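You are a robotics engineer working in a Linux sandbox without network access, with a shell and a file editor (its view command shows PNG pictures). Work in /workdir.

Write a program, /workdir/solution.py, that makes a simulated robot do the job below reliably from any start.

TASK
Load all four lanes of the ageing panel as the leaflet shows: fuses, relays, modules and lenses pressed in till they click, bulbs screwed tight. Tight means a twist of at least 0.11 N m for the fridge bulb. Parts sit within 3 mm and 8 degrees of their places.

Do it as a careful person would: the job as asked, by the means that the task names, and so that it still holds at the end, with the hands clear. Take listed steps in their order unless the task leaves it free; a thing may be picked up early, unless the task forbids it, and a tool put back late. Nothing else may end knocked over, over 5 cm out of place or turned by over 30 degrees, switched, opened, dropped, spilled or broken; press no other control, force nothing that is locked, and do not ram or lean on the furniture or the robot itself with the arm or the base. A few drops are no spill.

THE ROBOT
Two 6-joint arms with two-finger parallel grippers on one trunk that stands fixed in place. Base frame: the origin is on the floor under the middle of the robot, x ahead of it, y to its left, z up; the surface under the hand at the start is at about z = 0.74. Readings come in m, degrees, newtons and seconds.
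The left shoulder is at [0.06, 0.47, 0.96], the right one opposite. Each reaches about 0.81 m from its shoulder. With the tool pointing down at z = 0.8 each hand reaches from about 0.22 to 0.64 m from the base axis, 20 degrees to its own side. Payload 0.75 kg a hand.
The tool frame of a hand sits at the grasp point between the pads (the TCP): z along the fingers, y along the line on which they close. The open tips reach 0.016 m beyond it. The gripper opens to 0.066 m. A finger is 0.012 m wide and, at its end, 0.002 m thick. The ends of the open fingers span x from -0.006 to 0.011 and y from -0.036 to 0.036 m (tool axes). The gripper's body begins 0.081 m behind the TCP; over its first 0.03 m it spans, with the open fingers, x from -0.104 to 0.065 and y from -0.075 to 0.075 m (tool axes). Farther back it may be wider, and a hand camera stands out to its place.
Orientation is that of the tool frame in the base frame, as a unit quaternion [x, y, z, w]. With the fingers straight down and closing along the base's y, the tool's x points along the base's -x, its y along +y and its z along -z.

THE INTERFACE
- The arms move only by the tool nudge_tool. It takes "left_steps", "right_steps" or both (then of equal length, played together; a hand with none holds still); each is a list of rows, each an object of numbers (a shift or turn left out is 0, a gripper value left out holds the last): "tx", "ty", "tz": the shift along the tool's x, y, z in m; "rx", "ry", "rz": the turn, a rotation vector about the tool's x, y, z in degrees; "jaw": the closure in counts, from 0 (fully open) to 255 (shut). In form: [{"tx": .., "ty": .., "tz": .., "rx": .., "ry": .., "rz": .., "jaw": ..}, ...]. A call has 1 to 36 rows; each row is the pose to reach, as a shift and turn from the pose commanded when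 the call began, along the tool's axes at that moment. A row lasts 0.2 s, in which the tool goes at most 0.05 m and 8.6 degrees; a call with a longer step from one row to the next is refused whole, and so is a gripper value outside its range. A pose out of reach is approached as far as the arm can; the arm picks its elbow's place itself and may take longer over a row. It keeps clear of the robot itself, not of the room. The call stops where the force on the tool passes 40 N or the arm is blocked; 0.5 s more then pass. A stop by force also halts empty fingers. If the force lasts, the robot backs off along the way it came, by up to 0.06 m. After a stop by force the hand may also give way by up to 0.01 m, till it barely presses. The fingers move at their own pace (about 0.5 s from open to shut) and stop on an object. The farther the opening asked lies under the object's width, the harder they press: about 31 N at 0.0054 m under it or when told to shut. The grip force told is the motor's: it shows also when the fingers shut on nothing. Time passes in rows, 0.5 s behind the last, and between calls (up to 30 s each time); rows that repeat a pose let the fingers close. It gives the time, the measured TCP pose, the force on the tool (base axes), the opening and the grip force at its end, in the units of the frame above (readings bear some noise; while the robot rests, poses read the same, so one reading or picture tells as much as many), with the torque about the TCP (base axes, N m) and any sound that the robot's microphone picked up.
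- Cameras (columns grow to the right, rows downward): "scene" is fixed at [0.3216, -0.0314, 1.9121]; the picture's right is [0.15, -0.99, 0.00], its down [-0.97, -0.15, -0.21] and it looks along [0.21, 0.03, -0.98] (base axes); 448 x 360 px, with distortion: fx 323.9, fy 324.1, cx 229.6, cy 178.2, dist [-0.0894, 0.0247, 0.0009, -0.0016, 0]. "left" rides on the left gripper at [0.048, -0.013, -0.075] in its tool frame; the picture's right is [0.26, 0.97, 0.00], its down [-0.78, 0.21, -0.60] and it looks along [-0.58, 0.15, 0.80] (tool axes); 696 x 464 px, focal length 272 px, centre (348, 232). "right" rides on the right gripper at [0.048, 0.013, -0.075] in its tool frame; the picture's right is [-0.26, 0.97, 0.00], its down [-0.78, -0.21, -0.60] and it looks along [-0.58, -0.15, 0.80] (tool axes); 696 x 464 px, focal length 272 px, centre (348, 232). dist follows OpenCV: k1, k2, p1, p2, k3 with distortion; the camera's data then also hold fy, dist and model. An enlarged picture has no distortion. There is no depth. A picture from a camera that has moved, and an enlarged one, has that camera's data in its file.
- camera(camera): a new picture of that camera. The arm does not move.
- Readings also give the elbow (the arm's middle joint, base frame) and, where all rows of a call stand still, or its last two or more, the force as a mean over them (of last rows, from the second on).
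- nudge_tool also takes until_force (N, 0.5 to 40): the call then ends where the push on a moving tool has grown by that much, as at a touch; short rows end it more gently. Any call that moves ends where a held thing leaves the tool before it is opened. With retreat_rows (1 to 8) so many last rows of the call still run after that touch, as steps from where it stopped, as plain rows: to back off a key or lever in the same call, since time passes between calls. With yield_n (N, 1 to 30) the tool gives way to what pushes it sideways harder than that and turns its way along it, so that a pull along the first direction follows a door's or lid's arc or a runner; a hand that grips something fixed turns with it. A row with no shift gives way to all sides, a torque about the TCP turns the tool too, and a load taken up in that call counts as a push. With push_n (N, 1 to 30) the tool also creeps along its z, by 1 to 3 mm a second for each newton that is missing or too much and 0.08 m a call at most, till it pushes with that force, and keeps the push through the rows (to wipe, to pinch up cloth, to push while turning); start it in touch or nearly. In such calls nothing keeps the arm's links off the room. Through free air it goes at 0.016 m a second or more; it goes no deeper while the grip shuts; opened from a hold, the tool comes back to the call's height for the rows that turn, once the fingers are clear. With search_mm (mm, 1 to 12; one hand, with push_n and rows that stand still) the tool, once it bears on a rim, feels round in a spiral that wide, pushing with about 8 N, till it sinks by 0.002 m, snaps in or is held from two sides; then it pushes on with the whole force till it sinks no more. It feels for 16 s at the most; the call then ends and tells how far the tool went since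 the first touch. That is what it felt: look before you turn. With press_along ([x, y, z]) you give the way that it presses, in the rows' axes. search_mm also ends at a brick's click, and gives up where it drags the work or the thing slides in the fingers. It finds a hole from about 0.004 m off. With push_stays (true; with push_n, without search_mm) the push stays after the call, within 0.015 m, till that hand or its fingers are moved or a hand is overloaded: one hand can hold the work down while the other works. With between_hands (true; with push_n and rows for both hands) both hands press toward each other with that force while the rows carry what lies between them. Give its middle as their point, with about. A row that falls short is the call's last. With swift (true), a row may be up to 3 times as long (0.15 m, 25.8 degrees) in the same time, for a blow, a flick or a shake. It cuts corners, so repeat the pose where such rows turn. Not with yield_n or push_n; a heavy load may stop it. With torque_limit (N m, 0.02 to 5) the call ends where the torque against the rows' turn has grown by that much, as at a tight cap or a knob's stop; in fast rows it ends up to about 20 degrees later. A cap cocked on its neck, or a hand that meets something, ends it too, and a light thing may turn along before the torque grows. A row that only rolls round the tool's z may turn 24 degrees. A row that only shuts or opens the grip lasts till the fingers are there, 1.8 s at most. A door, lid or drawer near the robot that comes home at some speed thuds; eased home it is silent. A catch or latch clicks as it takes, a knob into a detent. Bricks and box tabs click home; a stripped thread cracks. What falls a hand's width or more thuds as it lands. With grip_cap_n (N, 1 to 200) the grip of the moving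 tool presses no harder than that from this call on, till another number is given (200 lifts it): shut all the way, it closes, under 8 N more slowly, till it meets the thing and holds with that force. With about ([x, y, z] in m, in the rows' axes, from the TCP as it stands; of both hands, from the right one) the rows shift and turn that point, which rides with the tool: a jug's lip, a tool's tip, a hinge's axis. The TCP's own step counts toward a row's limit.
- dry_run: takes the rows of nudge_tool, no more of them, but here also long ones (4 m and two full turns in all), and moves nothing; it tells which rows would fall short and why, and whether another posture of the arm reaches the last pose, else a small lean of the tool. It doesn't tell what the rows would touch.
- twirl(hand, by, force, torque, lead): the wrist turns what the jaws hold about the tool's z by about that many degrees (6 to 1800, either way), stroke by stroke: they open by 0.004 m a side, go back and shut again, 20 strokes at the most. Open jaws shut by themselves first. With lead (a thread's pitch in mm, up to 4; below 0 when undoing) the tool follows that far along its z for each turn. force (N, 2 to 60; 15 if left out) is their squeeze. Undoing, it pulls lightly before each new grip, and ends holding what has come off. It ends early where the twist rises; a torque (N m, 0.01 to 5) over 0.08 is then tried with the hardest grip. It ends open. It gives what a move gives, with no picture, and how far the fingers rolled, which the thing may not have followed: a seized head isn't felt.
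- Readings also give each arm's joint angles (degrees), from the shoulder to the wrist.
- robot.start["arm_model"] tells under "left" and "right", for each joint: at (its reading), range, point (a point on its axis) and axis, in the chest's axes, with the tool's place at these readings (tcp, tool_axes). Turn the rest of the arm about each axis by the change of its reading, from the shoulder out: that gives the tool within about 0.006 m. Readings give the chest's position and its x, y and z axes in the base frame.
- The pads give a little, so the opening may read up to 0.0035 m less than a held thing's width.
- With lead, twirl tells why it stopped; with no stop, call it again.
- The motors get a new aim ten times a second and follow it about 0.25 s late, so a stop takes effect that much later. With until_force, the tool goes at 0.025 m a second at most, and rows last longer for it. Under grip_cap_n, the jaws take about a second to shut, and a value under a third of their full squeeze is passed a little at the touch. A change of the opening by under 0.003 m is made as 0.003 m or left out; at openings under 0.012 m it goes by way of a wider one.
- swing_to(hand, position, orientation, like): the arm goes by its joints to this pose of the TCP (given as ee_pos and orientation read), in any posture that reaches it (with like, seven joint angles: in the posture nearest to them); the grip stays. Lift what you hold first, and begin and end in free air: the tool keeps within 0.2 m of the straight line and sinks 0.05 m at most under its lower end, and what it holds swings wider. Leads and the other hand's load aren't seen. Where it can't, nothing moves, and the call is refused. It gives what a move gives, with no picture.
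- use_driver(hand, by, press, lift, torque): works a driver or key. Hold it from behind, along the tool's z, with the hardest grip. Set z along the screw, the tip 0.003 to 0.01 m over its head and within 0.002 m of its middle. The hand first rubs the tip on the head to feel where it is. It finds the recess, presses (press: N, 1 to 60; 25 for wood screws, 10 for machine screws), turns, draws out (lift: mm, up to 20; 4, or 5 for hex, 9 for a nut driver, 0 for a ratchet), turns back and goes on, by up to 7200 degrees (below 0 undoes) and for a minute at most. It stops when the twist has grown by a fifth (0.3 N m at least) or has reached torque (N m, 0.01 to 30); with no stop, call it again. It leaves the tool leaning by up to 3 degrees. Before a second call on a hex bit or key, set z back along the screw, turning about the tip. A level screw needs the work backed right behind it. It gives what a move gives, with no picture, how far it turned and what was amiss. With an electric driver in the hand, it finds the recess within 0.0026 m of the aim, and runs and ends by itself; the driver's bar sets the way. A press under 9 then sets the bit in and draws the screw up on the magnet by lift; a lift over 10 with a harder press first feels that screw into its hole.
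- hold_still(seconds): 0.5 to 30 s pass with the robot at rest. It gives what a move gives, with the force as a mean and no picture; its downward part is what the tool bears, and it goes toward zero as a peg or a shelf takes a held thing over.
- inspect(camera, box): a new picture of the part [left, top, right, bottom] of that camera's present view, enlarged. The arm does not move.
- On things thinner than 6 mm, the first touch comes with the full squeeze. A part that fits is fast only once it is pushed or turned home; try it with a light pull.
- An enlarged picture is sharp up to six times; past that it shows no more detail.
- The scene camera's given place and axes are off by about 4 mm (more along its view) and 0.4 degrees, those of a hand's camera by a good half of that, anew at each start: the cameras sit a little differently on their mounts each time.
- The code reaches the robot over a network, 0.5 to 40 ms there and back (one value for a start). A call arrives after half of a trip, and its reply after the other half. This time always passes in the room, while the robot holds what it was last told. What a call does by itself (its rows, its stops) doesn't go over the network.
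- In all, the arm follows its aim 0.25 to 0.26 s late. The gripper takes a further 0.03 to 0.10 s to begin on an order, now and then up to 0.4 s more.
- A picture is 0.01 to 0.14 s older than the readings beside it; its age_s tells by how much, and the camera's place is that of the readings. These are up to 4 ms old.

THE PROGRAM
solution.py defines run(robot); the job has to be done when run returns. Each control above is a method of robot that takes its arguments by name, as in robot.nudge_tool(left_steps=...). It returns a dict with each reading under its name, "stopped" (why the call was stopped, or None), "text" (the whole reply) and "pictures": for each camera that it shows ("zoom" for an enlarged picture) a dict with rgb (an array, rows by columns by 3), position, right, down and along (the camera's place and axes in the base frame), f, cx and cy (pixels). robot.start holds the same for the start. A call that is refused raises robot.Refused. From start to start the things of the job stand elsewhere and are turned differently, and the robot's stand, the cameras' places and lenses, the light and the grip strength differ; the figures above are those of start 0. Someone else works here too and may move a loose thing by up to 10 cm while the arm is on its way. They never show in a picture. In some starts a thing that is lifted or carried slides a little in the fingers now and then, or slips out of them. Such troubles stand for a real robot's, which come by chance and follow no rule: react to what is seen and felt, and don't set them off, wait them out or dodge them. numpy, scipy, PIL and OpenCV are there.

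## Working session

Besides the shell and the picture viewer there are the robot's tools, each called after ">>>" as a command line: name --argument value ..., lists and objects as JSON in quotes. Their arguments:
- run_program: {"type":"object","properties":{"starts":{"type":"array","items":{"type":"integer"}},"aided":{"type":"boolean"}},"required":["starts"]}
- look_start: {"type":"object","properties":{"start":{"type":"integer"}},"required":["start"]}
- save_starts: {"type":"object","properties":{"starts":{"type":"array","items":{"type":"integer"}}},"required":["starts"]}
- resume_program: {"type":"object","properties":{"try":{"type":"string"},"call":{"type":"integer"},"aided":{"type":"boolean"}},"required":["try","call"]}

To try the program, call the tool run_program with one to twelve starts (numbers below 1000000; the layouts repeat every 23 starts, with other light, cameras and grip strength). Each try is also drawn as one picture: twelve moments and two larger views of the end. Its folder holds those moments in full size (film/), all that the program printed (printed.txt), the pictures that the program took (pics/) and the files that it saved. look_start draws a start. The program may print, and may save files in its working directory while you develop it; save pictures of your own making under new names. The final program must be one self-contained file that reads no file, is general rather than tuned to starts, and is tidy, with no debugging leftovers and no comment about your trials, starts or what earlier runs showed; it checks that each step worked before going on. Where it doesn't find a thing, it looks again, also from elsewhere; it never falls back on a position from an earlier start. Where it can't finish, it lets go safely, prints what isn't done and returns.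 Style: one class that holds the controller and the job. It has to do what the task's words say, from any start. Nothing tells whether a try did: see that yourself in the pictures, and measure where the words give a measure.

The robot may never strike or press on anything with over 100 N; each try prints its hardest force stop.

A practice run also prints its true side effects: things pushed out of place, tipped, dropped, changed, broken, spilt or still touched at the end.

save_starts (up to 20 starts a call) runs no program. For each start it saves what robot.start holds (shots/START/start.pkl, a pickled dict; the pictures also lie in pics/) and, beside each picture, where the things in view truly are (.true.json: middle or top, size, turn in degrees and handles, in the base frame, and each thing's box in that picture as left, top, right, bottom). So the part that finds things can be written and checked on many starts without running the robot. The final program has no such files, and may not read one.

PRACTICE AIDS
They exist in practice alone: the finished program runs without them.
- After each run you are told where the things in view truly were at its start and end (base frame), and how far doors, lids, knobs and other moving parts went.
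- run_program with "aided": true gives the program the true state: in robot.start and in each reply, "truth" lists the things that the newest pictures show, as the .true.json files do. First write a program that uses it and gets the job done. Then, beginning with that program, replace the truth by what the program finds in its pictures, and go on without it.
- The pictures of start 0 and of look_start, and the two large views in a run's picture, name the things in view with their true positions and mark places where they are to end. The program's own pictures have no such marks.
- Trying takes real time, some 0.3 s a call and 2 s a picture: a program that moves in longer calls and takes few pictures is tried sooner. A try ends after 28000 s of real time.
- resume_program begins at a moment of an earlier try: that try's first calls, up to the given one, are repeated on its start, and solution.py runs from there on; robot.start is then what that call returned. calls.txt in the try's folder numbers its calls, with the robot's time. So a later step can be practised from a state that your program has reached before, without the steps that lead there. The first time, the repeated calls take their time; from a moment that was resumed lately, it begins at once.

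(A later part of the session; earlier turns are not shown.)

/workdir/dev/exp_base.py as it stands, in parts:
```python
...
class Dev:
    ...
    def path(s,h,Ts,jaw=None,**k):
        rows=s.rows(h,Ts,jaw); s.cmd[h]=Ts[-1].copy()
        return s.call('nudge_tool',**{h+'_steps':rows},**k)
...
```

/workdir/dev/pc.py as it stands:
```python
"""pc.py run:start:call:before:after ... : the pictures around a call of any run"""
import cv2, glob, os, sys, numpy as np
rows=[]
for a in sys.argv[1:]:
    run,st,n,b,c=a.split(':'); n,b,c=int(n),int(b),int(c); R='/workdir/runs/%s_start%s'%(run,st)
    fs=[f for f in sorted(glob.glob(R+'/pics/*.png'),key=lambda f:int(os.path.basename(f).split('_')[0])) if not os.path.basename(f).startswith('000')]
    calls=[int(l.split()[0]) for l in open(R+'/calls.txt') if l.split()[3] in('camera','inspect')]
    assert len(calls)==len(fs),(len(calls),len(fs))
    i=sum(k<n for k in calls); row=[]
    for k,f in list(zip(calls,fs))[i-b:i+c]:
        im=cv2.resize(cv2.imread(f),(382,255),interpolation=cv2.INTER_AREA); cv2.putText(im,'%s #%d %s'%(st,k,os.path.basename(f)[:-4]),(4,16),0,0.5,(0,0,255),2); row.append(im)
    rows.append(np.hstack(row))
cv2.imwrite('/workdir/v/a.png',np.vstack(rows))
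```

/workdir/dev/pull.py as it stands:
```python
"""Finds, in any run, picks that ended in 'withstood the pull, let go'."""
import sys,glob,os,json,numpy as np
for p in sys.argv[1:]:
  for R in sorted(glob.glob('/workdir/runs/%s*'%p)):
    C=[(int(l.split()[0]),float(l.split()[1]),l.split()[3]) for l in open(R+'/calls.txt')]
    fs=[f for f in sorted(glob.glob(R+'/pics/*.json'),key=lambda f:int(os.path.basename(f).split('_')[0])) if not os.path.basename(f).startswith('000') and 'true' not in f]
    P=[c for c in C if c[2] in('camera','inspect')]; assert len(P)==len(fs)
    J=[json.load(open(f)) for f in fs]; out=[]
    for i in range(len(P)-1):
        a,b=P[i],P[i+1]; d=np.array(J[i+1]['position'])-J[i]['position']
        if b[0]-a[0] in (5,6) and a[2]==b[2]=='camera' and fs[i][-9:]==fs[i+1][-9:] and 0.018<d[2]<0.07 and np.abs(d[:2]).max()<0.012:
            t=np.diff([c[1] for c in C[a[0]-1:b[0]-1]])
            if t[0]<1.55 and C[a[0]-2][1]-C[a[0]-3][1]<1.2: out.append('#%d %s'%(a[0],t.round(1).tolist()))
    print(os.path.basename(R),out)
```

>>> run_program --starts '[4600,4601,4602,4603,4604,4605,4606,4607,4608,4609,4610,4611]'

```text
start 4600: the program ran to its end; ended at 1975 s after 1218 calls; force stops 0; side effects: none; picture: runs/063_start4600/film.png
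truly, at the start (base frame, m): banded fuse middle [0.544, 0.303, 0.753], turned 12.0 degrees; banded fuse middle [0.556, 0.247, 0.753], turned 12.0 degrees; banded fuse middle [0.567, 0.192, 0.753], turned 12.0 degrees; banded fuse middle [0.579, 0.133, 0.753], turned 12.0 degrees; blue relay middle [0.349, 0.263, 0.758], turned -117.0 degrees; black relay middle [0.361, 0.069, 0.758], turned -86.0 degrees; black relay middle [0.352, 0.02, 0.758], turned -123.0 degrees; blue relay middle [0.471, 0.199, 0.758], turned -109.0 degrees; chip module middle [0.446, -0.334, 0.746], turned -121.0 degrees; chip module middle [0.511, -0.371, 0.746], turned -100.0 degrees; chip module middle [0.393, -0.405, 0.746], turned -88.0 degrees; chip module middle [0.421, -0.515, 0.746], turned -80.0 degrees; clear lens middle [0.584, -0.338, 0.751], turned -86.0 degrees; orange lens middle [0.683, -0.37, 0.751], turned -106.0 degrees; clear lens middle [0.587, -0.444, 0.751], turned -91.0 degrees; orange lens middle [0.662, -0.528, 0.751], turned -76.0 degrees
truly, at the end (base frame, m): banded fuse middle [0.521, 0.005, 0.775], turned -90.0 degrees; banded fuse middle [0.521, -0.065, 0.775], turned -90.0 degrees; banded fuse middle [0.521, -0.136, 0.775], turned -90.0 degrees; banded fuse middle [0.521, -0.206, 0.775], turned -90.0 degrees; blue relay middle [0.563, 0.005, 0.783], turned 91.0 degrees; black relay middle [0.563, -0.065, 0.782], turned -91.0 degrees; black relay middle [0.563, -0.135, 0.783], turned 89.0 degrees; blue relay middle [0.563, -0.205, 0.782], turned 91.0 degrees; chip module middle [0.469, 0.005, 0.771], turned 89.0 degrees; chip module middle [0.469, -0.135, 0.771], turned -90.0 degrees; clear lens middle [0.469, 0.005, 0.776], turned -90.0 degrees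; orange lens middle [0.469, -0.065, 0.776], turned 89.0 degrees; clear lens middle [0.469, -0.135, 0.776], turned -91.0 degrees; orange lens middle [0.469, -0.205, 0.776], turned -90.0 degrees; fridge bulb middle [0.611, 0.005, 0.799], turned -154.0 degrees; fridge bulb middle [0.611, -0.065, 0.799], turned -163.0 degrees
All four lanes are loaded.

start 4601: the program ran to its end; ended at 2040 s after 1220 calls; force stops 0; side effects: none; picture: runs/063_start4601/film.png
truly, at the start (base frame, m): banded fuse middle [0.542, 0.314, 0.753], turned 12.0 degrees; banded fuse middle [0.554, 0.257, 0.753], turned 12.0 degrees; banded fuse middle [0.565, 0.202, 0.753], turned 12.0 degrees; banded fuse middle [0.578, 0.143, 0.753], turned 12.0 degrees; blue relay middle [0.44, 0.195, 0.758], turned -71.0 degrees; black relay middle [0.379, 0.057, 0.758], turned -88.0 degrees; black relay middle [0.423, 0.144, 0.758], turned -70.0 degrees; blue relay middle [0.384, 0.225, 0.758], turned -90.0 degrees; chip module middle [0.375, -0.322, 0.746], turned -53.0 degrees; chip module middle [0.394, -0.396, 0.746], turned -94.0 degrees; chip module middle [0.511, -0.327, 0.746], turned -92.0 degrees; chip module middle [0.407, -0.548, 0.746], turned -56.0 degrees; clear lens middle [0.594, -0.306, 0.751], turned -98.0 degrees; orange lens middle [0.716, -0.414, 0.751], turned -96.0 degrees; clear lens middle [0.594, -0.392, 0.751], turned -121.0 degrees; orange lens middle [0.629, -0.469, 0.751], turned -70.0 degrees
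truly, at the end (base frame, m): banded fuse middle [0.521, 0.006, 0.775], turned -90.0 degrees; banded fuse middle [0.521, -0.065, 0.775], turned -90.0 degrees; banded fuse middle [0.521, -0.135, 0.775], turned -90.0 degrees; banded fuse middle [0.521, -0.205, 0.775], turned -90.0 degrees; blue relay middle [0.563, -0.205, 0.782], turned 90.0 degrees; black relay middle [0.563, -0.134, 0.783], turned -89.0 degrees; black relay middle [0.563, -0.065, 0.783], turned -91.0 degrees; blue relay middle [0.563, 0.006, 0.783], turned -89.0 degrees; chip module middle [0.469, 0.005, 0.771], turned -90.0 degrees; chip module middle [0.469, -0.135, 0.771], turned 90.0 degrees; clear lens middle [0.469, 0.005, 0.776], turned -91.0 degrees; orange lens middle [0.469, -0.065, 0.776], turned -91.0 degrees; clear lens middle [0.469, -0.135, 0.776], turned 90.0 degrees; orange lens middle [0.469, -0.205, 0.776], turned -90.0 degrees; fridge bulb middle [0.611, 0.005, 0.799], turned -154.0 degrees; fridge bulb middle [0.611, -0.065, 0.799], turned 177.0 degrees
All four lanes are loaded.

start 4602: the program ran to its end; ended at 2101 s after 1232 calls; force stops 0; side effects: none; picture: runs/063_start4602/film.png
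truly, at the start (base frame, m): banded fuse middle [0.538, 0.327, 0.753], turned 3.0 degrees; banded fuse middle [0.542, 0.269, 0.753], turned 3.0 degrees; banded fuse middle [0.545, 0.213, 0.753], turned 3.0 degrees; banded fuse middle [0.549, 0.153, 0.753], turned 3.0 degrees; blue relay middle [0.393, 0.329, 0.758], turned -84.0 degrees; black relay middle [0.402, 0.157, 0.758], turned -88.0 degrees; black relay middle [0.447, 0.096, 0.758], turned -69.0 degrees; blue relay middle [0.473, 0.194, 0.758], turned -103.0 degrees; chip module middle [0.504, -0.331, 0.746], turned -111.0 degrees; chip module middle [0.435, -0.288, 0.746], turned -109.0 degrees; chip module middle [0.457, -0.389, 0.746], turned -103.0 degrees; chip module middle [0.499, -0.514, 0.746], turned -124.0 degrees; clear lens middle [0.631, -0.289, 0.751], turned -73.0 degrees; orange lens middle [0.703, -0.359, 0.751], turned -107.0 degrees; clear lens middle [0.572, -0.413, 0.751], turned -68.0 degrees; orange lens middle [0.723, -0.481, 0.751], turned -101.0 degrees
truly, at the end (base frame, m): banded fuse middle [0.521, 0.005, 0.775], turned -90.0 degrees; banded fuse middle [0.521, -0.066, 0.775], turned -90.0 degrees; banded fuse middle [0.521, -0.136, 0.775], turned -90.0 degrees; banded fuse middle [0.521, -0.206, 0.775], turned -90.0 degrees; blue relay middle [0.563, 0.006, 0.783], turned -89.0 degrees; black relay middle [0.563, -0.065, 0.783], turned -91.0 degrees; black relay middle [0.563, -0.136, 0.783], turned -91.0 degrees; blue relay middle [0.563, -0.205, 0.783], turned 91.0 degrees; chip module middle [0.469, 0.005, 0.771], turned 89.0 degrees; clear lens middle [0.469, 0.005, 0.776], turned -91.0 degrees; orange lens middle [0.469, -0.065, 0.776], turned 90.0 degrees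; clear lens middle [0.469, -0.135, 0.776], turned -91.0 degrees; orange lens middle [0.469, -0.205, 0.776], turned 90.0 degrees; fridge bulb middle [0.611, 0.005, 0.799], turned -47.0 degrees; fridge bulb middle [0.611, -0.065, 0.799], turned -168.0 degrees; fridge bulb middle [0.611, -0.205, 0.799], turned -169.0 degrees
All four lanes are loaded.

start 4603: the program ran to its end; ended at 2029 s after 1275 calls; force stops 0; side effects: none; picture: runs/063_start4603/film.png
truly, at the start (base frame, m): banded fuse middle [0.543, 0.304, 0.753], turned 7.0 degrees; banded fuse middle [0.55, 0.247, 0.753], turned 7.0 degrees; banded fuse middle [0.557, 0.191, 0.753], turned 7.0 degrees; banded fuse middle [0.564, 0.131, 0.753], turned 7.0 degrees; blue relay middle [0.398, 0.282, 0.758], turned -78.0 degrees; black relay middle [0.372, 0.081, 0.758], turned -88.0 degrees; black relay middle [0.468, 0.095, 0.758], turned -92.0 degrees; blue relay middle [0.486, 0.158, 0.758], turned -60.0 degrees; chip module middle [0.506, -0.333, 0.746], turned -73.0 degrees; chip module middle [0.435, -0.415, 0.746], turned -92.0 degrees; chip module middle [0.512, -0.42, 0.746], turned -66.0 degrees; chip module middle [0.391, -0.471, 0.746], turned -60.0 degrees; clear lens middle [0.596, -0.341, 0.751], turned -86.0 degrees; orange lens middle [0.683, -0.355, 0.751], turned -71.0 degrees; clear lens middle [0.657, -0.43, 0.751], turned -79.0 degrees; orange lens middle [0.576, -0.488, 0.751], turned -61.0 degrees
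truly, at the end (base frame, m): banded fuse middle [0.521, 0.006, 0.775], turned -90.0 degrees; banded fuse middle [0.521, -0.065, 0.775], turned -90.0 degrees; banded fuse middle [0.521, -0.136, 0.775], turned -90.0 degrees; banded fuse middle [0.521, -0.206, 0.775], turned -90.0 degrees; blue relay middle [0.563, 0.006, 0.783], turned -89.0 degrees; black relay middle [0.563, -0.135, 0.783], turned -89.0 degrees; black relay middle [0.563, -0.066, 0.783], turned -90.0 degrees; blue relay middle [0.563, -0.204, 0.783], turned -89.0 degrees; chip module middle [0.469, 0.005, 0.771], turned -89.0 degrees; chip module middle [0.469, -0.135, 0.771], turned -90.0 degrees; clear lens middle [0.469, 0.005, 0.776], turned -91.0 degrees; orange lens middle [0.469, -0.065, 0.776], turned -91.0 degrees; clear lens middle [0.469, -0.135, 0.776], turned -90.0 degrees; orange lens middle [0.469, -0.205, 0.776], turned -90.0 degrees; fridge bulb middle [0.611, 0.005, 0.799], turned -154.0 degrees; fridge bulb middle [0.611, -0.065, 0.799], turned 164.0 degrees
All four lanes are loaded.

start 4604: the program ran to its end; ended at 2154 s after 1293 calls; force stops 0; side effects: none; picture: runs/063_start4604/film.png
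truly, at the start (base frame, m): banded fuse middle [0.567, 0.3, 0.753], turned -10.0 degrees; banded fuse middle [0.557, 0.243, 0.753], turned -10.0 degrees; banded fuse middle [0.548, 0.188, 0.753], turned -10.0 degrees; banded fuse middle [0.538, 0.129, 0.753], turned -10.0 degrees; blue relay middle [0.35, 0.166, 0.758], turned -101.0 degrees; black relay middle [0.416, 0.111, 0.758], turned -119.0 degrees; black relay middle [0.47, 0.097, 0.758], turned -75.0 degrees; blue relay middle [0.428, 0.226, 0.758], turned -121.0 degrees; chip module middle [0.442, -0.306, 0.746], turned -62.0 degrees; chip module middle [0.41, -0.417, 0.746], turned -59.0 degrees; chip module middle [0.521, -0.37, 0.746], turned -77.0 degrees; chip module middle [0.473, -0.553, 0.746], turned -119.0 degrees; clear lens middle [0.603, -0.3, 0.751], turned -74.0 degrees; orange lens middle [0.672, -0.466, 0.751], turned -104.0 degrees; clear lens middle [0.59, -0.382, 0.751], turned -89.0 degrees; orange lens middle [0.462, -0.484, 0.751], turned -79.0 degrees
truly, at the end (base frame, m): banded fuse middle [0.521, 0.006, 0.775], turned -90.0 degrees; banded fuse middle [0.521, -0.066, 0.775], turned -90.0 degrees; banded fuse middle [0.521, -0.136, 0.775], turned -90.0 degrees; banded fuse middle [0.521, -0.206, 0.775], turned -90.0 degrees; blue relay middle [0.563, -0.205, 0.783], turned 92.0 degrees; black relay middle [0.562, -0.065, 0.783], turned 89.0 degrees; black relay middle [0.563, -0.135, 0.782], turned -90.0 degrees; blue relay middle [0.563, 0.006, 0.783], turned 91.0 degrees; chip module middle [0.469, 0.005, 0.771], turned -89.0 degrees; chip module middle [0.469, -0.135, 0.771], turned -90.0 degrees; clear lens middle [0.469, 0.005, 0.776], turned -91.0 degrees; orange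 lens middle [0.469, -0.065, 0.776], turned -90.0 degrees; clear lens middle [0.469, -0.135, 0.776], turned -90.0 degrees; orange lens middle [0.469, -0.205, 0.776], turned -90.0 degrees; fridge bulb middle [0.611, 0.005, 0.799], turned -136.0 degrees; fridge bulb middle [0.611, -0.065, 0.799], turned 164.0 degrees
All four lanes are loaded.

start 4605: the program ran to its end; ended at 2057 s after 1342 calls; force stops 1, the hardest at 40 N; side effects: none; picture: runs/063_start4605/film.png
truly, at the start (base frame, m): banded fuse middle [0.571, 0.308, 0.753], turned -3.0 degrees; banded fuse middle [0.568, 0.25, 0.753], turned -3.0 degrees; banded fuse middle [0.565, 0.195, 0.753], turned -3.0 degrees; banded fuse middle [0.562, 0.135, 0.753], turned -3.0 degrees; blue relay middle [0.447, 0.3, 0.758], turned -97.0 degrees; black relay middle [0.396, 0.142, 0.758], turned -109.0 degrees; black relay middle [0.441, 0.099, 0.758], turned -98.0 degrees; blue relay middle [0.369, 0.202, 0.758], turned -95.0 degrees; chip module middle [0.429, -0.309, 0.746], turned -55.0 degrees; chip module middle [0.375, -0.391, 0.746], turned -115.0 degrees; chip module middle [0.475, -0.455, 0.746], turned -54.0 degrees; chip module middle [0.47, -0.389, 0.746], turned -55.0 degrees; clear lens middle [0.658, -0.335, 0.751], turned -76.0 degrees; orange lens middle [0.692, -0.431, 0.751], turned -113.0 degrees; clear lens middle [0.557, -0.381, 0.751], turned -92.0 degrees; orange lens middle [0.527, -0.521, 0.751], turned -107.0 degrees
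truly, at the end (base frame, m): banded fuse middle [0.521, 0.005, 0.775], turned -90.0 degrees; banded fuse middle [0.521, -0.065, 0.775], turned -90.0 degrees; banded fuse middle [0.521, -0.136, 0.775], turned -90.0 degrees; banded fuse middle [0.521, -0.206, 0.775], turned -90.0 degrees; blue relay middle [0.564, 0.005, 0.783], turned -89.0 degrees; black relay middle [0.562, -0.065, 0.783], turned 89.0 degrees; black relay middle [0.563, -0.135, 0.782], turned -89.0 degrees; blue relay middle [0.563, -0.206, 0.782], turned -89.0 degrees; chip module middle [0.469, 0.005, 0.771], turned -90.0 degrees; chip module middle [0.469, -0.135, 0.771], turned -90.0 degrees; clear lens middle [0.469, 0.005, 0.776], turned -90.0 degrees; orange lens middle [0.469, -0.065, 0.776], turned 90.0 degrees; clear lens middle [0.469, -0.135, 0.776], turned -90.0 degrees; orange lens middle [0.469, -0.205, 0.776], turned -90.0 degrees; fridge bulb middle [0.611, 0.005, 0.799], turned -153.0 degrees; fridge bulb middle [0.611, -0.065, 0.799], turned 180.0 degrees
All four lanes are loaded.

start 4606: the program ran to its end; ended at 2374 s after 1555 calls; force stops 1, the hardest at 40 N; side effects: none; picture: runs/063_start4606/film.png
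truly, at the start (base frame, m): banded fuse middle [0.547, 0.312, 0.753], turned 11.0 degrees; banded fuse middle [0.558, 0.255, 0.753], turned 11.0 degrees; banded fuse middle [0.569, 0.201, 0.753], turned 11.0 degrees; banded fuse middle [0.581, 0.142, 0.753], turned 11.0 degrees; blue relay middle [0.364, 0.18, 0.758], turned -94.0 degrees; black relay middle [0.386, 0.073, 0.758], turned -98.0 degrees; black relay middle [0.446, 0.171, 0.758], turned -60.0 degrees; blue relay middle [0.441, 0.233, 0.758], turned -121.0 degrees; chip module middle [0.508, -0.328, 0.746], turned -91.0 degrees; chip module middle [0.489, -0.395, 0.746], turned -110.0 degrees; chip module middle [0.377, -0.34, 0.746], turned -93.0 degrees; chip module middle [0.485, -0.501, 0.746], turned -56.0 degrees; clear lens middle [0.643, -0.296, 0.751], turned -94.0 degrees; orange lens middle [0.72, -0.394, 0.751], turned -82.0 degrees; clear lens middle [0.608, -0.39, 0.751], turned -97.0 degrees; orange lens middle [0.635, -0.488, 0.751], turned -116.0 degrees
truly, at the end (base frame, m): banded fuse middle [0.521, 0.006, 0.775], turned -90.0 degrees; banded fuse middle [0.521, -0.065, 0.775], turned -90.0 degrees; banded fuse middle [0.521, -0.136, 0.775], turned -90.0 degrees; banded fuse middle [0.521, -0.206, 0.775], turned -90.0 degrees; blue relay middle [0.562, 0.005, 0.783], turned -90.0 degrees; black relay middle [0.563, -0.135, 0.782], turned 89.0 degrees; black relay middle [0.563, -0.066, 0.783], turned -91.0 degrees; blue relay middle [0.563, -0.205, 0.782], turned 91.0 degrees; chip module middle [0.469, 0.005, 0.771], turned 90.0 degrees; chip module middle [0.469, -0.135, 0.771], turned 90.0 degrees; clear lens middle [0.469, 0.005, 0.776], turned -91.0 degrees; orange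 lens middle [0.469, -0.065, 0.776], turned -91.0 degrees; clear lens middle [0.469, -0.135, 0.776], turned 90.0 degrees; orange lens middle [0.469, -0.205, 0.776], turned 90.0 degrees; fridge bulb middle [0.611, 0.005, 0.799], turned -143.0 degrees; fridge bulb middle [0.611, -0.065, 0.799], turned 151.0 degrees
All four lanes are loaded.

start 4607: the program ran to its end; ended at 2053 s after 1293 calls; force stops 0; side effects: none; picture: runs/063_start4607/film.png
truly, at the start (base frame, m): banded fuse middle [0.546, 0.323, 0.753], turned 8.0 degrees; banded fuse middle [0.554, 0.266, 0.753], turned 8.0 degrees; banded fuse middle [0.562, 0.21, 0.753], turned 8.0 degrees; banded fuse middle [0.571, 0.151, 0.753], turned 8.0 degrees; blue relay middle [0.369, 0.214, 0.758], turned -121.0 degrees; black relay middle [0.438, 0.122, 0.758], turned -108.0 degrees; black relay middle [0.489, 0.147, 0.758], turned -68.0 degrees; blue relay middle [0.431, 0.214, 0.758], turned -117.0 degrees; chip module middle [0.375, -0.268, 0.746], turned -77.0 degrees; chip module middle [0.511, -0.381, 0.746], turned -53.0 degrees; chip module middle [0.413, -0.451, 0.746], turned -91.0 degrees; chip module middle [0.45, -0.501, 0.746], turned -79.0 degrees; clear lens middle [0.685, -0.328, 0.751], turned -89.0 degrees; orange lens middle [0.713, -0.418, 0.751], turned -110.0 degrees; clear lens middle [0.563, -0.31, 0.751], turned -79.0 degrees; orange lens middle [0.626, -0.538, 0.751], turned -89.0 degrees
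truly, at the end (base frame, m): banded fuse middle [0.521, 0.006, 0.775], turned -90.0 degrees; banded fuse middle [0.521, -0.065, 0.775], turned -90.0 degrees; banded fuse middle [0.521, -0.135, 0.775], turned -90.0 degrees; banded fuse middle [0.521, -0.205, 0.775], turned -90.0 degrees; blue relay middle [0.562, 0.005, 0.783], turned 89.0 degrees; black relay middle [0.563, -0.135, 0.782], turned 91.0 degrees; black relay middle [0.563, -0.065, 0.783], turned -91.0 degrees; blue relay middle [0.563, -0.205, 0.783], turned 92.0 degrees; chip module middle [0.469, 0.005, 0.771], turned -89.0 degrees; chip module middle [0.469, -0.135, 0.771], turned -90.0 degrees; clear lens middle [0.469, 0.005, 0.776], turned -90.0 degrees; orange lens middle [0.469, -0.065, 0.776], turned -90.0 degrees; clear lens middle [0.469, -0.135, 0.776], turned -90.0 degrees; orange lens middle [0.469, -0.205, 0.776], turned -90.0 degrees; fridge bulb middle [0.611, 0.005, 0.799], turned -101.0 degrees; fridge bulb middle [0.611, -0.065, 0.799], turned 180.0 degrees
All four lanes are loaded.

start 4608: the program ran to its end; ended at 2056 s after 1280 calls; force stops 0; side effects: none; picture: runs/063_start4608/film.png
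truly, at the start (base frame, m): banded fuse middle [0.578, 0.293, 0.753], turned -2.0 degrees; banded fuse middle [0.576, 0.235, 0.753], turned -2.0 degrees; banded fuse middle [0.574, 0.179, 0.753], turned -2.0 degrees; banded fuse middle [0.573, 0.119, 0.753], turned -2.0 degrees; blue relay middle [0.441, 0.292, 0.758], turned -115.0 degrees; black relay middle [0.366, 0.162, 0.758], turned -95.0 degrees; black relay middle [0.434, 0.168, 0.758], turned -72.0 degrees; blue relay middle [0.505, 0.232, 0.758], turned -104.0 degrees; chip module middle [0.52, -0.341, 0.746], turned -82.0 degrees; chip module middle [0.417, -0.359, 0.746], turned -116.0 degrees; chip module middle [0.511, -0.459, 0.746], turned -67.0 degrees; chip module middle [0.427, -0.51, 0.746], turned -92.0 degrees; clear lens middle [0.677, -0.319, 0.751], turned -120.0 degrees; orange lens middle [0.687, -0.435, 0.751], turned -125.0 degrees; clear lens middle [0.596, -0.407, 0.751], turned -113.0 degrees; orange lens middle [0.568, -0.555, 0.751], turned -52.0 degrees
truly, at the end (base frame, m): banded fuse middle [0.521, 0.006, 0.775], turned -90.0 degrees; banded fuse middle [0.521, -0.065, 0.775], turned -90.0 degrees; banded fuse middle [0.521, -0.136, 0.775], turned -90.0 degrees; banded fuse middle [0.521, -0.205, 0.775], turned -90.0 degrees; blue relay middle [0.563, 0.006, 0.783], turned 89.0 degrees; black relay middle [0.563, -0.136, 0.783], turned -89.0 degrees; black relay middle [0.563, -0.065, 0.782], turned -91.0 degrees; blue relay middle [0.563, -0.205, 0.782], turned 92.0 degrees; chip module middle [0.469, 0.005, 0.771], turned -90.0 degrees; chip module middle [0.469, -0.135, 0.771], turned -90.0 degrees; clear lens middle [0.469, 0.005, 0.776], turned 91.0 degrees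; orange lens middle [0.469, -0.065, 0.776], turned 89.0 degrees; clear lens middle [0.469, -0.135, 0.776], turned 90.0 degrees; orange lens middle [0.469, -0.205, 0.776], turned -91.0 degrees; fridge bulb middle [0.611, 0.005, 0.799], turned -160.0 degrees; fridge bulb middle [0.611, -0.065, 0.799], turned 170.0 degrees
All four lanes are loaded.

start 4609: the program ran to its end; ended at 1913 s after 1142 calls; force stops 0; side effects: none; picture: runs/063_start4609/film.png
truly, at the start (base frame, m): banded fuse middle [0.565, 0.336, 0.753], turned 1.0 degrees; banded fuse middle [0.566, 0.278, 0.753], turned 1.0 degrees; banded fuse middle [0.566, 0.222, 0.753], turned 1.0 degrees; banded fuse middle [0.567, 0.162, 0.753], turned 1.0 degrees; blue relay middle [0.381, 0.303, 0.758], turned -58.0 degrees; black relay middle [0.434, 0.15, 0.758], turned -97.0 degrees; black relay middle [0.536, 0.111, 0.758], turned -85.0 degrees; blue relay middle [0.49, 0.159, 0.758], turned -53.0 degrees; chip module middle [0.455, -0.312, 0.746], turned -90.0 degrees; chip module middle [0.384, -0.304, 0.746], turned -63.0 degrees; chip module middle [0.483, -0.406, 0.746], turned -95.0 degrees; chip module middle [0.433, -0.515, 0.746], turned -130.0 degrees; clear lens middle [0.548, -0.328, 0.751], turned -85.0 degrees; orange lens middle [0.552, -0.465, 0.751], turned -83.0 degrees; clear lens middle [0.689, -0.393, 0.751], turned -67.0 degrees; orange lens middle [0.705, -0.548, 0.751], turned -94.0 degrees
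truly, at the end (base frame, m): banded fuse middle [0.521, 0.006, 0.775], turned -90.0 degrees; banded fuse middle [0.521, -0.065, 0.775], turned -90.0 degrees; banded fuse middle [0.521, -0.134, 0.775], turned -90.0 degrees; banded fuse middle [0.521, -0.206, 0.775], turned -90.0 degrees; blue relay middle [0.564, 0.006, 0.783], turned -89.0 degrees; black relay middle [0.563, -0.065, 0.782], turned -91.0 degrees; black relay middle [0.563, -0.135, 0.783], turned -91.0 degrees; blue relay middle [0.563, -0.205, 0.782], turned -89.0 degrees; chip module middle [0.469, 0.005, 0.771], turned -90.0 degrees; chip module middle [0.469, -0.135, 0.771], turned -90.0 degrees; clear lens middle [0.469, 0.005, 0.776], turned -89.0 degrees; orange lens middle [0.469, -0.065, 0.776], turned -90.0 degrees; clear lens middle [0.469, -0.135, 0.776], turned -91.0 degrees; orange lens middle [0.469, -0.205, 0.776], turned -90.0 degrees; fridge bulb middle [0.611, 0.005, 0.799], turned -105.0 degrees; fridge bulb middle [0.611, -0.065, 0.799], turned 179.0 degrees
All four lanes are loaded.

start 4610: the program ran to its end; ended at 1969 s after 1234 calls; force stops 0; side effects: none; picture: runs/063_start4610/film.png
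truly, at the start (base frame, m): banded fuse middle [0.545, 0.341, 0.753], turned 1.0 degrees; banded fuse middle [0.546, 0.283, 0.753], turned 1.0 degrees; banded fuse middle [0.548, 0.227, 0.753], turned 1.0 degrees; banded fuse middle [0.549, 0.167, 0.753], turned 1.0 degrees; blue relay middle [0.403, 0.244, 0.758], turned -71.0 degrees; black relay middle [0.371, 0.06, 0.758], turned -77.0 degrees; black relay middle [0.36, 0.111, 0.758], turned -65.0 degrees; blue relay middle [0.464, 0.273, 0.758], turned -88.0 degrees; chip module middle [0.437, -0.319, 0.746], turned -106.0 degrees; chip module middle [0.528, -0.318, 0.746], turned -79.0 degrees; chip module middle [0.438, -0.404, 0.746], turned -86.0 degrees; chip module middle [0.518, -0.42, 0.746], turned -90.0 degrees; clear lens middle [0.671, -0.343, 0.751], turned -66.0 degrees; orange lens middle [0.647, -0.454, 0.751], turned -83.0 degrees; clear lens middle [0.589, -0.381, 0.751], turned -90.0 degrees; orange lens middle [0.5, -0.544, 0.751], turned -106.0 degrees
truly, at the end (base frame, m): banded fuse middle [0.521, 0.005, 0.775], turned -90.0 degrees; banded fuse middle [0.521, -0.065, 0.775], turned -90.0 degrees; banded fuse middle [0.521, -0.136, 0.775], turned -90.0 degrees; banded fuse middle [0.521, -0.205, 0.775], turned -90.0 degrees; blue relay middle [0.563, -0.205, 0.782], turned -89.0 degrees; black relay middle [0.563, -0.135, 0.782], turned -89.0 degrees; black relay middle [0.563, -0.065, 0.782], turned -91.0 degrees; blue relay middle [0.563, 0.006, 0.783], turned -89.0 degrees; chip module middle [0.469, 0.005, 0.771], turned -89.0 degrees; chip module middle [0.469, -0.135, 0.771], turned -90.0 degrees; clear lens middle [0.469, 0.005, 0.776], turned -90.0 degrees; orange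 lens middle [0.469, -0.065, 0.776], turned -90.0 degrees; clear lens middle [0.469, -0.135, 0.776], turned -90.0 degrees; orange lens middle [0.469, -0.205, 0.776], turned 91.0 degrees; fridge bulb middle [0.611, 0.005, 0.799], turned -138.0 degrees; fridge bulb middle [0.611, -0.065, 0.799], turned -168.0 degrees
All four lanes are loaded.

start 4611: the program ran to its end; ended at 2149 s after 1292 calls; force stops 0; side effects: none; picture: runs/063_start4611/film.png
truly, at the start (base frame, m): banded fuse middle [0.554, 0.309, 0.753], turned -4.0 degrees; banded fuse middle [0.55, 0.251, 0.753], turned -4.0 degrees; banded fuse middle [0.546, 0.196, 0.753], turned -4.0 degrees; banded fuse middle [0.542, 0.136, 0.753], turned -4.0 degrees; blue relay middle [0.405, 0.307, 0.758], turned -60.0 degrees; black relay middle [0.396, 0.107, 0.758], turned -120.0 degrees; black relay middle [0.466, 0.102, 0.758], turned -69.0 degrees; blue relay middle [0.383, 0.229, 0.758], turned -94.0 degrees; chip module middle [0.519, -0.334, 0.746], turned -125.0 degrees; chip module middle [0.422, -0.335, 0.746], turned -51.0 degrees; chip module middle [0.448, -0.434, 0.746], turned -56.0 degrees; chip module middle [0.491, -0.531, 0.746], turned -60.0 degrees; clear lens middle [0.657, -0.321, 0.751], turned -110.0 degrees; orange lens middle [0.671, -0.479, 0.751], turned -124.0 degrees; clear lens middle [0.662, -0.395, 0.751], turned -109.0 degrees; orange lens middle [0.584, -0.549, 0.751], turned -80.0 degrees
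truly, at the end (base frame, m): banded fuse middle [0.521, 0.005, 0.775], turned -90.0 degrees; banded fuse middle [0.521, -0.066, 0.775], turned -90.0 degrees; banded fuse middle [0.521, -0.136, 0.775], turned -90.0 degrees; banded fuse middle [0.521, -0.206, 0.775], turned -90.0 degrees; blue relay middle [0.564, 0.005, 0.783], turned -89.0 degrees; black relay middle [0.563, -0.065, 0.782], turned 89.0 degrees; black relay middle [0.563, -0.135, 0.783], turned -91.0 degrees; blue relay middle [0.563, -0.205, 0.783], turned -90.0 degrees; clear lens middle [0.469, 0.005, 0.776], turned 90.0 degrees; orange lens middle [0.469, -0.065, 0.776], turned 90.0 degrees; clear lens middle [0.469, -0.135, 0.776], turned 90.0 degrees; orange lens middle [0.469, -0.205, 0.776], turned -90.0 degrees; fridge bulb middle [0.611, 0.005, 0.799], turned -156.0 degrees; fridge bulb middle [0.611, -0.065, 0.799], turned 166.0 degrees; fridge bulb middle [0.611, -0.135, 0.799], turned 180.0 degrees; fridge bulb middle [0.611, -0.205, 0.799], turned -107.0 degrees
All four lanes are loaded.
```

```bash
cd /workdir && cmp solution.py dev/final_063.py && echo same; python3 dev/pull.py 063; for r in runs/063_start*; do echo -n "$(basename $r): printed=[$(cat $r/printed.txt | tr '\n' ' ')] surveys: "; awk '$4=="inspect"{if($1>60 && $1-l>1) printf "%s ",$1; l=$1} $4=="swing_to" && $1>27{s=s" "$1} END{print " swings:" s}' $r/calls.txt; done; ls runs/063_start4600/film; python3 - <<'E'
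import cv2,glob,numpy as np,os
ims=[]
for R in sorted(glob.glob('/workdir/runs/063_start*')):
    f=sorted(glob.glob(R+'/film/*.png'))[-1]; im=cv2.imread(f); print(f,im.shape)
E
```

```text
same
063_start4600 []
063_start4601 []
063_start4602 []
063_start4603 ['#327 [1.2, 1.0, 0.9, 1.6]']
063_start4604 ['#373 [1.2, 1.0, 1.3, 1.5]', '#463 [1.2, 1.6, 0.9, 0.9, 1.6]']
063_start4605 []
063_start4606 ['#649 [1.2, 0.9, 0.7, 1.5]']
063_start4607 []
063_start4608 []
063_start4609 []
063_start4610 []
063_start4611 []
063_start4600: printed=[All four lanes are loaded. ] surveys:  swings:
063_start4601: printed=[All four lanes are loaded. ] surveys: 234 398  swings: 393 395
063_start4602: printed=[All four lanes are loaded. ] surveys: 202  swings:
063_start4603: printed=[All four lanes are loaded. ] surveys:  swings:
063_start4604: printed=[All four lanes are loaded. ] surveys:  swings:
063_start4605: printed=[All four lanes are loaded. ] surveys:  swings: 1047 1169
063_start4606: printed=[All four lanes are loaded. ] surveys: 229 268 299 327 357 384 417 459  swings: 263 265
063_start4607: printed=[All four lanes are loaded. ] surveys:  swings:
063_start4608: printed=[All four lanes are loaded. ] surveys:  swings:
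063_start4609: printed=[All four lanes are loaded. ] surveys:  swings:
063_start4610: printed=[All four lanes are loaded. ] surveys:  swings:
063_start4611: printed=[All four lanes are loaded. ] surveys:  swings:
00_0s.png
01_72s.png
02_129s.png
03_186s.png
04_292s.png
05_455s.png
06_700s.png
07_913s.png
08_1130s.png
09_1322s.png
10_1632s.png
11_1975s.png
/workdir/runs/063_start4600/film/11_1975s.png (400, 640, 3)
/workdir/runs/063_start4601/film/11_2040s.png (400, 640, 3)
/workdir/runs/063_start4602/film/11_2101s.png (400, 640, 3)
/workdir/runs/063_start4603/film/11_2029s.png (400, 640, 3)
/workdir/runs/063_start4604/film/11_2154s.png (400, 640, 3)
/workdir/runs/063_start4605/film/11_2057s.png (400, 640, 3)
/workdir/runs/063_start4606/film/11_2374s.png (400, 640, 3)
/workdir/runs/063_start4607/film/11_2053s.png (400, 640, 3)
/workdir/runs/063_start4608/film/11_2056s.png (400, 640, 3)
/workdir/runs/063_start4609/film/11_1913s.png (400, 640, 3)
/workdir/runs/063_start4610/film/11_1969s.png (400, 640, 3)
/workdir/runs/063_start4611/film/11_2149s.png (400, 640, 3)
```

```bash
cd /workdir && python3 - <<'E'
import cv2,glob,numpy as np,os
ims=[]
for R in sorted(glob.glob('/workdir/runs/063_start*')):
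    im=cv2.imread(sorted(glob.glob(R+'/film/*.png'))[-1])
    hsv=cv2.cvtColor(im,cv2.COLOR_BGR2HSV); m=((hsv[...,0]<9)|(hsv[...,0]>172))&(hsv[...,1]>90)&(hsv[...,2]<190)
    c=cv2.minMaxLoc(cv2.GaussianBlur(m.astype(np.float32),(0,0),18))[3]
    p=cv2.getRectSubPix(im,(190,190),c); p=cv2.resize(p,(380,380),interpolation=cv2.INTER_CUBIC); cv2.putText(p,R[-4:],(4,18),0,0.6,(0,0,255),2); ims.append(p)
cv2.imwrite('/workdir/v/b.png',np.vstack([np.hstack(ims[i:i+4]) for i in (0,4,8)]))
E
python3 dev/pc.py 063:4606:229:4:0 063:4606:263:4:0 063:4606:268:0:0 2>/dev/null; python3 dev/pc.py 063:4606:229:4:0 063:4606:263:4:0 063:4606:299:4:0 063:4606:327:4:0; awk '$1>215 && $1<500 && $4!="inspect"{printf "%s:%s:%s ", $1,$2,substr($4,1,3)}' runs/063_start4606/calls.txt | fold -w 200
```

```text
216:341.7:nud 217:342.6:nud 218:344.2:nud 219:345.1:nud 220:345.8:nud 221:347.3:nud 222:347.3:cam 223:354.2:nud 224:361.9:nud 225:361.9:cam 226:365.4:nud 227:373.1:nud 228:377.5:nud 247:386.9:nud 248:
390.8:nud 249:390.8:cam 250:393.2:nud 251:395.1:nud 252:396.1:nud 253:397.0:nud 254:397.9:nud 255:398.8:nud 256:399.7:nud 257:400.6:nud 258:401.6:nud 259:402.4:nud 260:403.4:nud 261:404.3:nud 262:406.
2:nud 263:406.9:swi 264:408.5:nud 265:409.2:swi 266:416.9:nud 267:420.4:nud 286:429.8:nud 287:433.7:nud 288:433.7:cam 289:435.6:nud 290:437.5:nud 291:438.4:nud 292:439.3:nud 293:440.2:nud 294:442.3:nu
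d 295:444.2:nud 296:445.7:nud 297:453.5:nud 298:457.0:nud 317:466.4:nud 318:470.5:nud 319:470.5:cam 320:471.8:nud 321:474.1:nud 322:474.8:nud 323:476.7:nud 324:478.2:nud 325:486.1:nud 326:490.2:nud 34
5:499.6:nud 346:503.7:nud 347:503.7:cam 348:505.4:nud 349:507.4:nud 350:508.3:nud 351:509.2:nud 352:510.1:nud 353:512.0:nud 354:513.5:nud 355:521.3:nud 356:525.2:nud 375:534.5:nud 376:538.6:nud 377:53
8.6:cam 378:541.3:nud 379:542.0:nud 380:544.0:nud 381:545.5:nud 382:553.2:nud 383:557.3:nud 402:566.5:nud 403:570.8:nud 404:570.8:cam 405:573.0:nud 406:574.0:nud 407:575.0:nud 408:576.1:nud 409:577.0:
nud 410:577.9:nud 411:578.8:nud 412:579.5:nud 413:581.5:nud 414:583.0:nud 415:590.7:nud 416:595.0:nud 435:604.3:nud 436:608.1:nud 437:608.1:cam 438:618.3:nud 439:626.0:nud 440:626.0:cam 441:627.0:nud 
442:629.0:nud 443:629.9:nud 444:630.8:nud 445:630.8:cam 446:632.0:nud 447:635.0:nud 448:635.0:cam 449:636.2:nud 450:637.7:nud 451:638.6:nud 452:639.5:nud 453:641.1:nud 454:641.1:cam 455:647.4:nud 456:
647.4:cam 457:655.0:nud 458:662.3:nud 477:672.7:nud 478:676.9:nud 479:676.9:cam 480:677.9:nud 481:679.8:nud 482:680.7:nud 483:681.6:nud 484:681.6:cam 485:682.9:nud 486:690.6:nud 487:691.5:nud 488:691.
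5:cam 489:693.4:nud 490:693.4:cam 491:694.6:nud 492:695.5:nud 493:696.4:nud 494:697.3:nud 495:698.8:nud 496:698.8:cam 497:700.1:nud 498:701.4:nud 499:701.4:cam 
```

View /workdir/v/b.png

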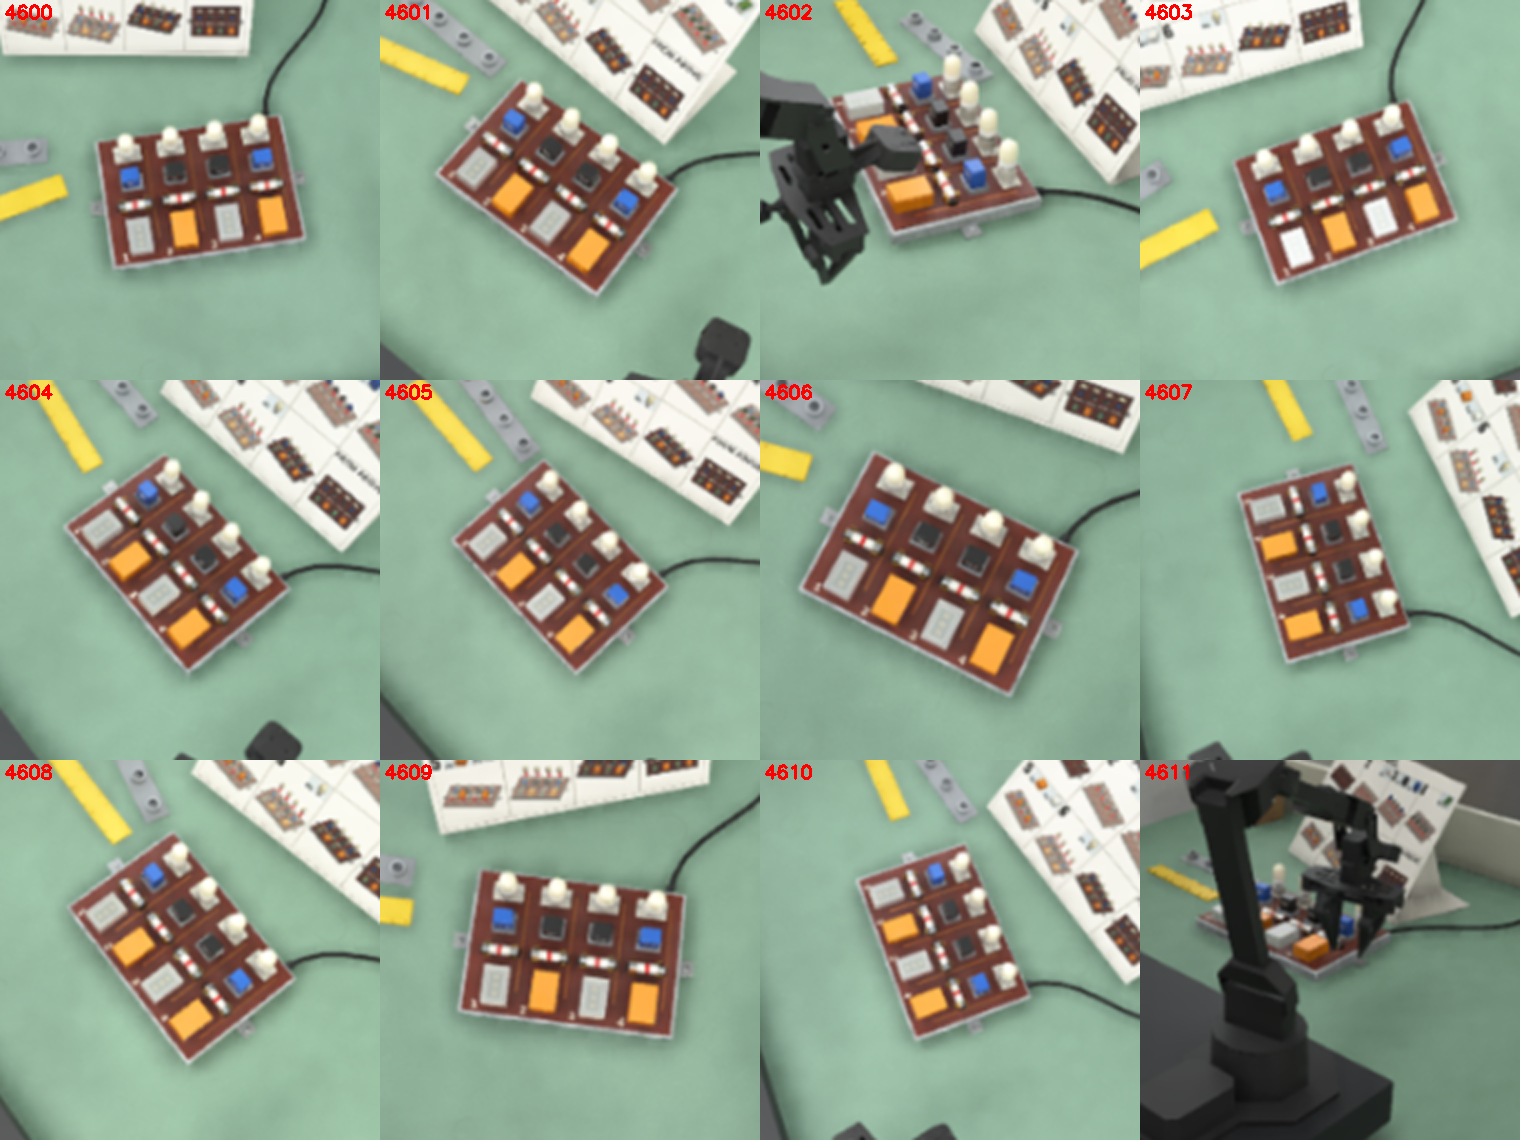

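View /workdir/v/a.png

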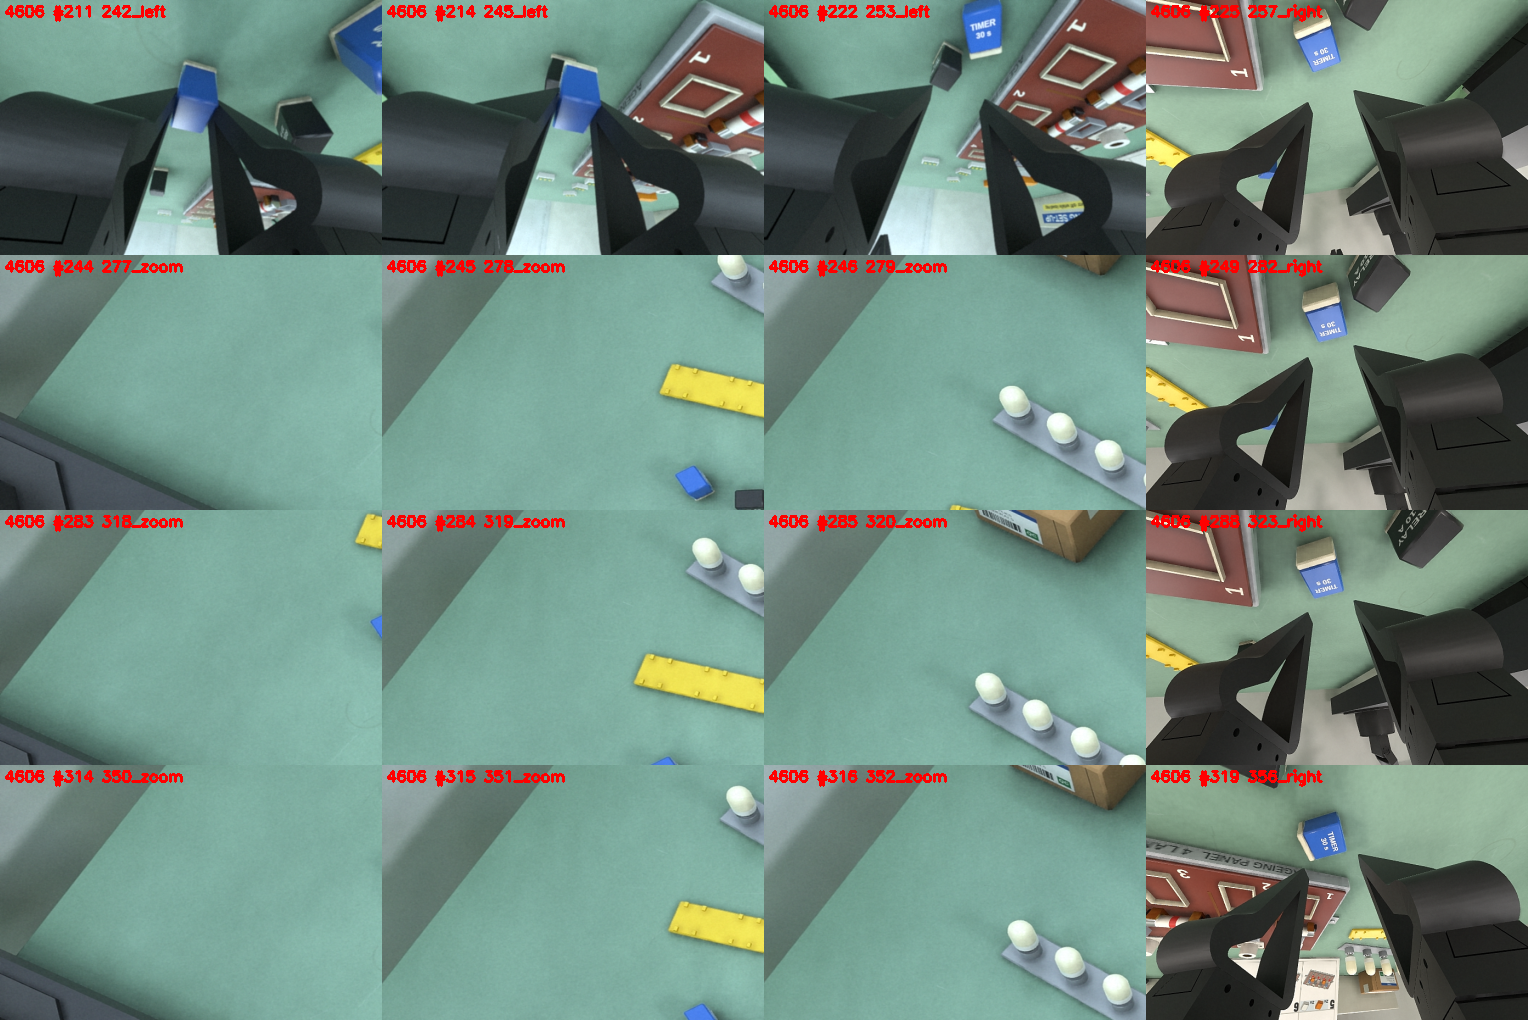

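```bash
cd /workdir && python3 dev/pc.py 063:4606:347:0:1 063:4606:377:0:1 063:4606:404:0:1 063:4606:437:0:1 >/dev/null; python3 - <<'E'
import cv2,numpy as np,glob,os
def sheet(st,ns,out,cols=4,size=(464,309)):
    R='/workdir/runs/063_start%s'%st
    fs=[f for f in sorted(glob.glob(R+'/pics/*.png'),key=lambda f:int(os.path.basename(f).split('_')[0])) if not os.path.basename(f).startswith('000')]
    calls=[int(l.split()[0]) for l in open(R+'/calls.txt') if l.split()[3] in('camera','inspect')]
    M=dict(zip(calls,fs)); ims=[]
    for n in ns:
        im=cv2.resize(cv2.imread(M[n]),size,interpolation=cv2.INTER_AREA); cv2.putText(im,'%s #%d %s'%(st,n,os.path.basename(M[n])[:-4]),(4,16),0,0.5,(0,0,255),2); ims.append(im)
    while len(ims)%cols: ims.append(0*ims[0])
    cv2.imwrite(out,np.vstack([np.hstack(ims[i:i+cols]) for i in range(0,len(ims),cols)]))
    return M
M=sheet(4606,[347,377,404,437,440,445,448,454,456,479,484,488],'/workdir/v/a.png',4,(382,255))
print([ (k,os.path.basename(v)) for k,v in M.items() if 25<k<50])
E
python3 dev/pc.py 063:4601:393:4:0 063:4601:234:4:0 063:4602:202:4:0 063:4605:1047:3:1 063:4605:1169:3:1; cp v/a.png v/b.png; python3 - <<'E'
exec(open('/dev/stdin').read()) if False else None
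E
awk '$1>380 && $1<400 && $4!="inspect"{printf "%s:%s:%s ", $1,$2,substr($4,1,3)}' runs/063_start4601/calls.txt; echo; awk '$1>1030 && $1<1052{printf "%s:%s:%s ", $1,$2,substr($4,1,3)}' runs/063_start4605/calls.txt
cat > dev/sheet.py <<'E'
"""sheet.py run start cols n n n ... : the pictures of these calls (nearest) -> v/a.png"""
import cv2,numpy as np,glob,os,sys
run,st,cols=sys.argv[1:4]; cols=int(cols); R='/workdir/runs/%s_start%s'%(run,st); size=(1528//cols,1019//cols)
fs=[f for f in sorted(glob.glob(R+'/pics/*.png'),key=lambda f:int(os.path.basename(f).split('_')[0])) if not os.path.basename(f).startswith('000')]
calls=[int(l.split()[0]) for l in open(R+'/calls.txt') if l.split()[3] in('camera','inspect')]
M=dict(zip(calls,fs)); ims=[]
for n in map(int,sys.argv[4:]):
    n=min(M,key=lambda k:abs(k-n-0.1)); im=cv2.resize(cv2.imread(M[n]),size,interpolation=cv2.INTER_AREA); cv2.putText(im,'%s #%d %s'%(st,n,os.path.basename(M[n])[:-4]),(4,16),0,0.5,(0,0,255),2); ims.append(im)
while len(ims)%cols: ims.append(0*ims[0])
cv2.imwrite('/workdir/v/a.png',np.vstack([np.hstack(ims[i:i+cols]) for i in range(0,len(ims),cols)]))
E
python3 dev/sheet.py 063 4606 4 347 377 404 437 440 445 448 454 456 479 484 488
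```

```text
[(29, '035_zoom.png'), (30, '036_zoom.png'), (31, '037_zoom.png'), (32, '038_zoom.png'), (33, '039_zoom.png'), (34, '040_zoom.png'), (35, '041_zoom.png'), (36, '042_zoom.png'), (37, '043_zoom.png'), (38, '044_zoom.png'), (39, '045_zoom.png'), (40, '046_zoom.png'), (41, '047_zoom.png'), (42, '048_zoom.png'), (43, '049_zoom.png'), (44, '050_zoom.png'), (45, '051_zoom.png'), (46, '052_zoom.png'), (48, '055_left.png')]
381:587.8:nud 382:589.0:nud 383:589.9:nud 384:590.8:nud 385:590.9:cam 386:592.2:nud 387:599.0:nud 388:600.0:nud 389:600.9:nud 390:602.2:nud 391:603.0:nud 392:604.9:nud 393:605.7:swi 394:608.6:nud 395:609.4:swi 396:617.2:nud 397:619.3:nud 
1031:1532.8:nud 1032:1534.4:nud 1033:1536.1:nud 1034:1543.2:nud 1035:1550.8:nud 1036:1550.8:cam 1037:1552.6:nud 1038:1555.1:nud 1039:1556.0:nud 1040:1556.9:nud 1041:1557.8:nud 1042:1559.1:nud 1043:1559.1:cam 1044:1561.1:nud 1045:1562.2:nud 1046:1563.4:nud 1047:1564.1:swi 1048:1568.4:nud 1049:1568.4:cam 1050:1570.7:nud 1051:1570.7:cam 
```

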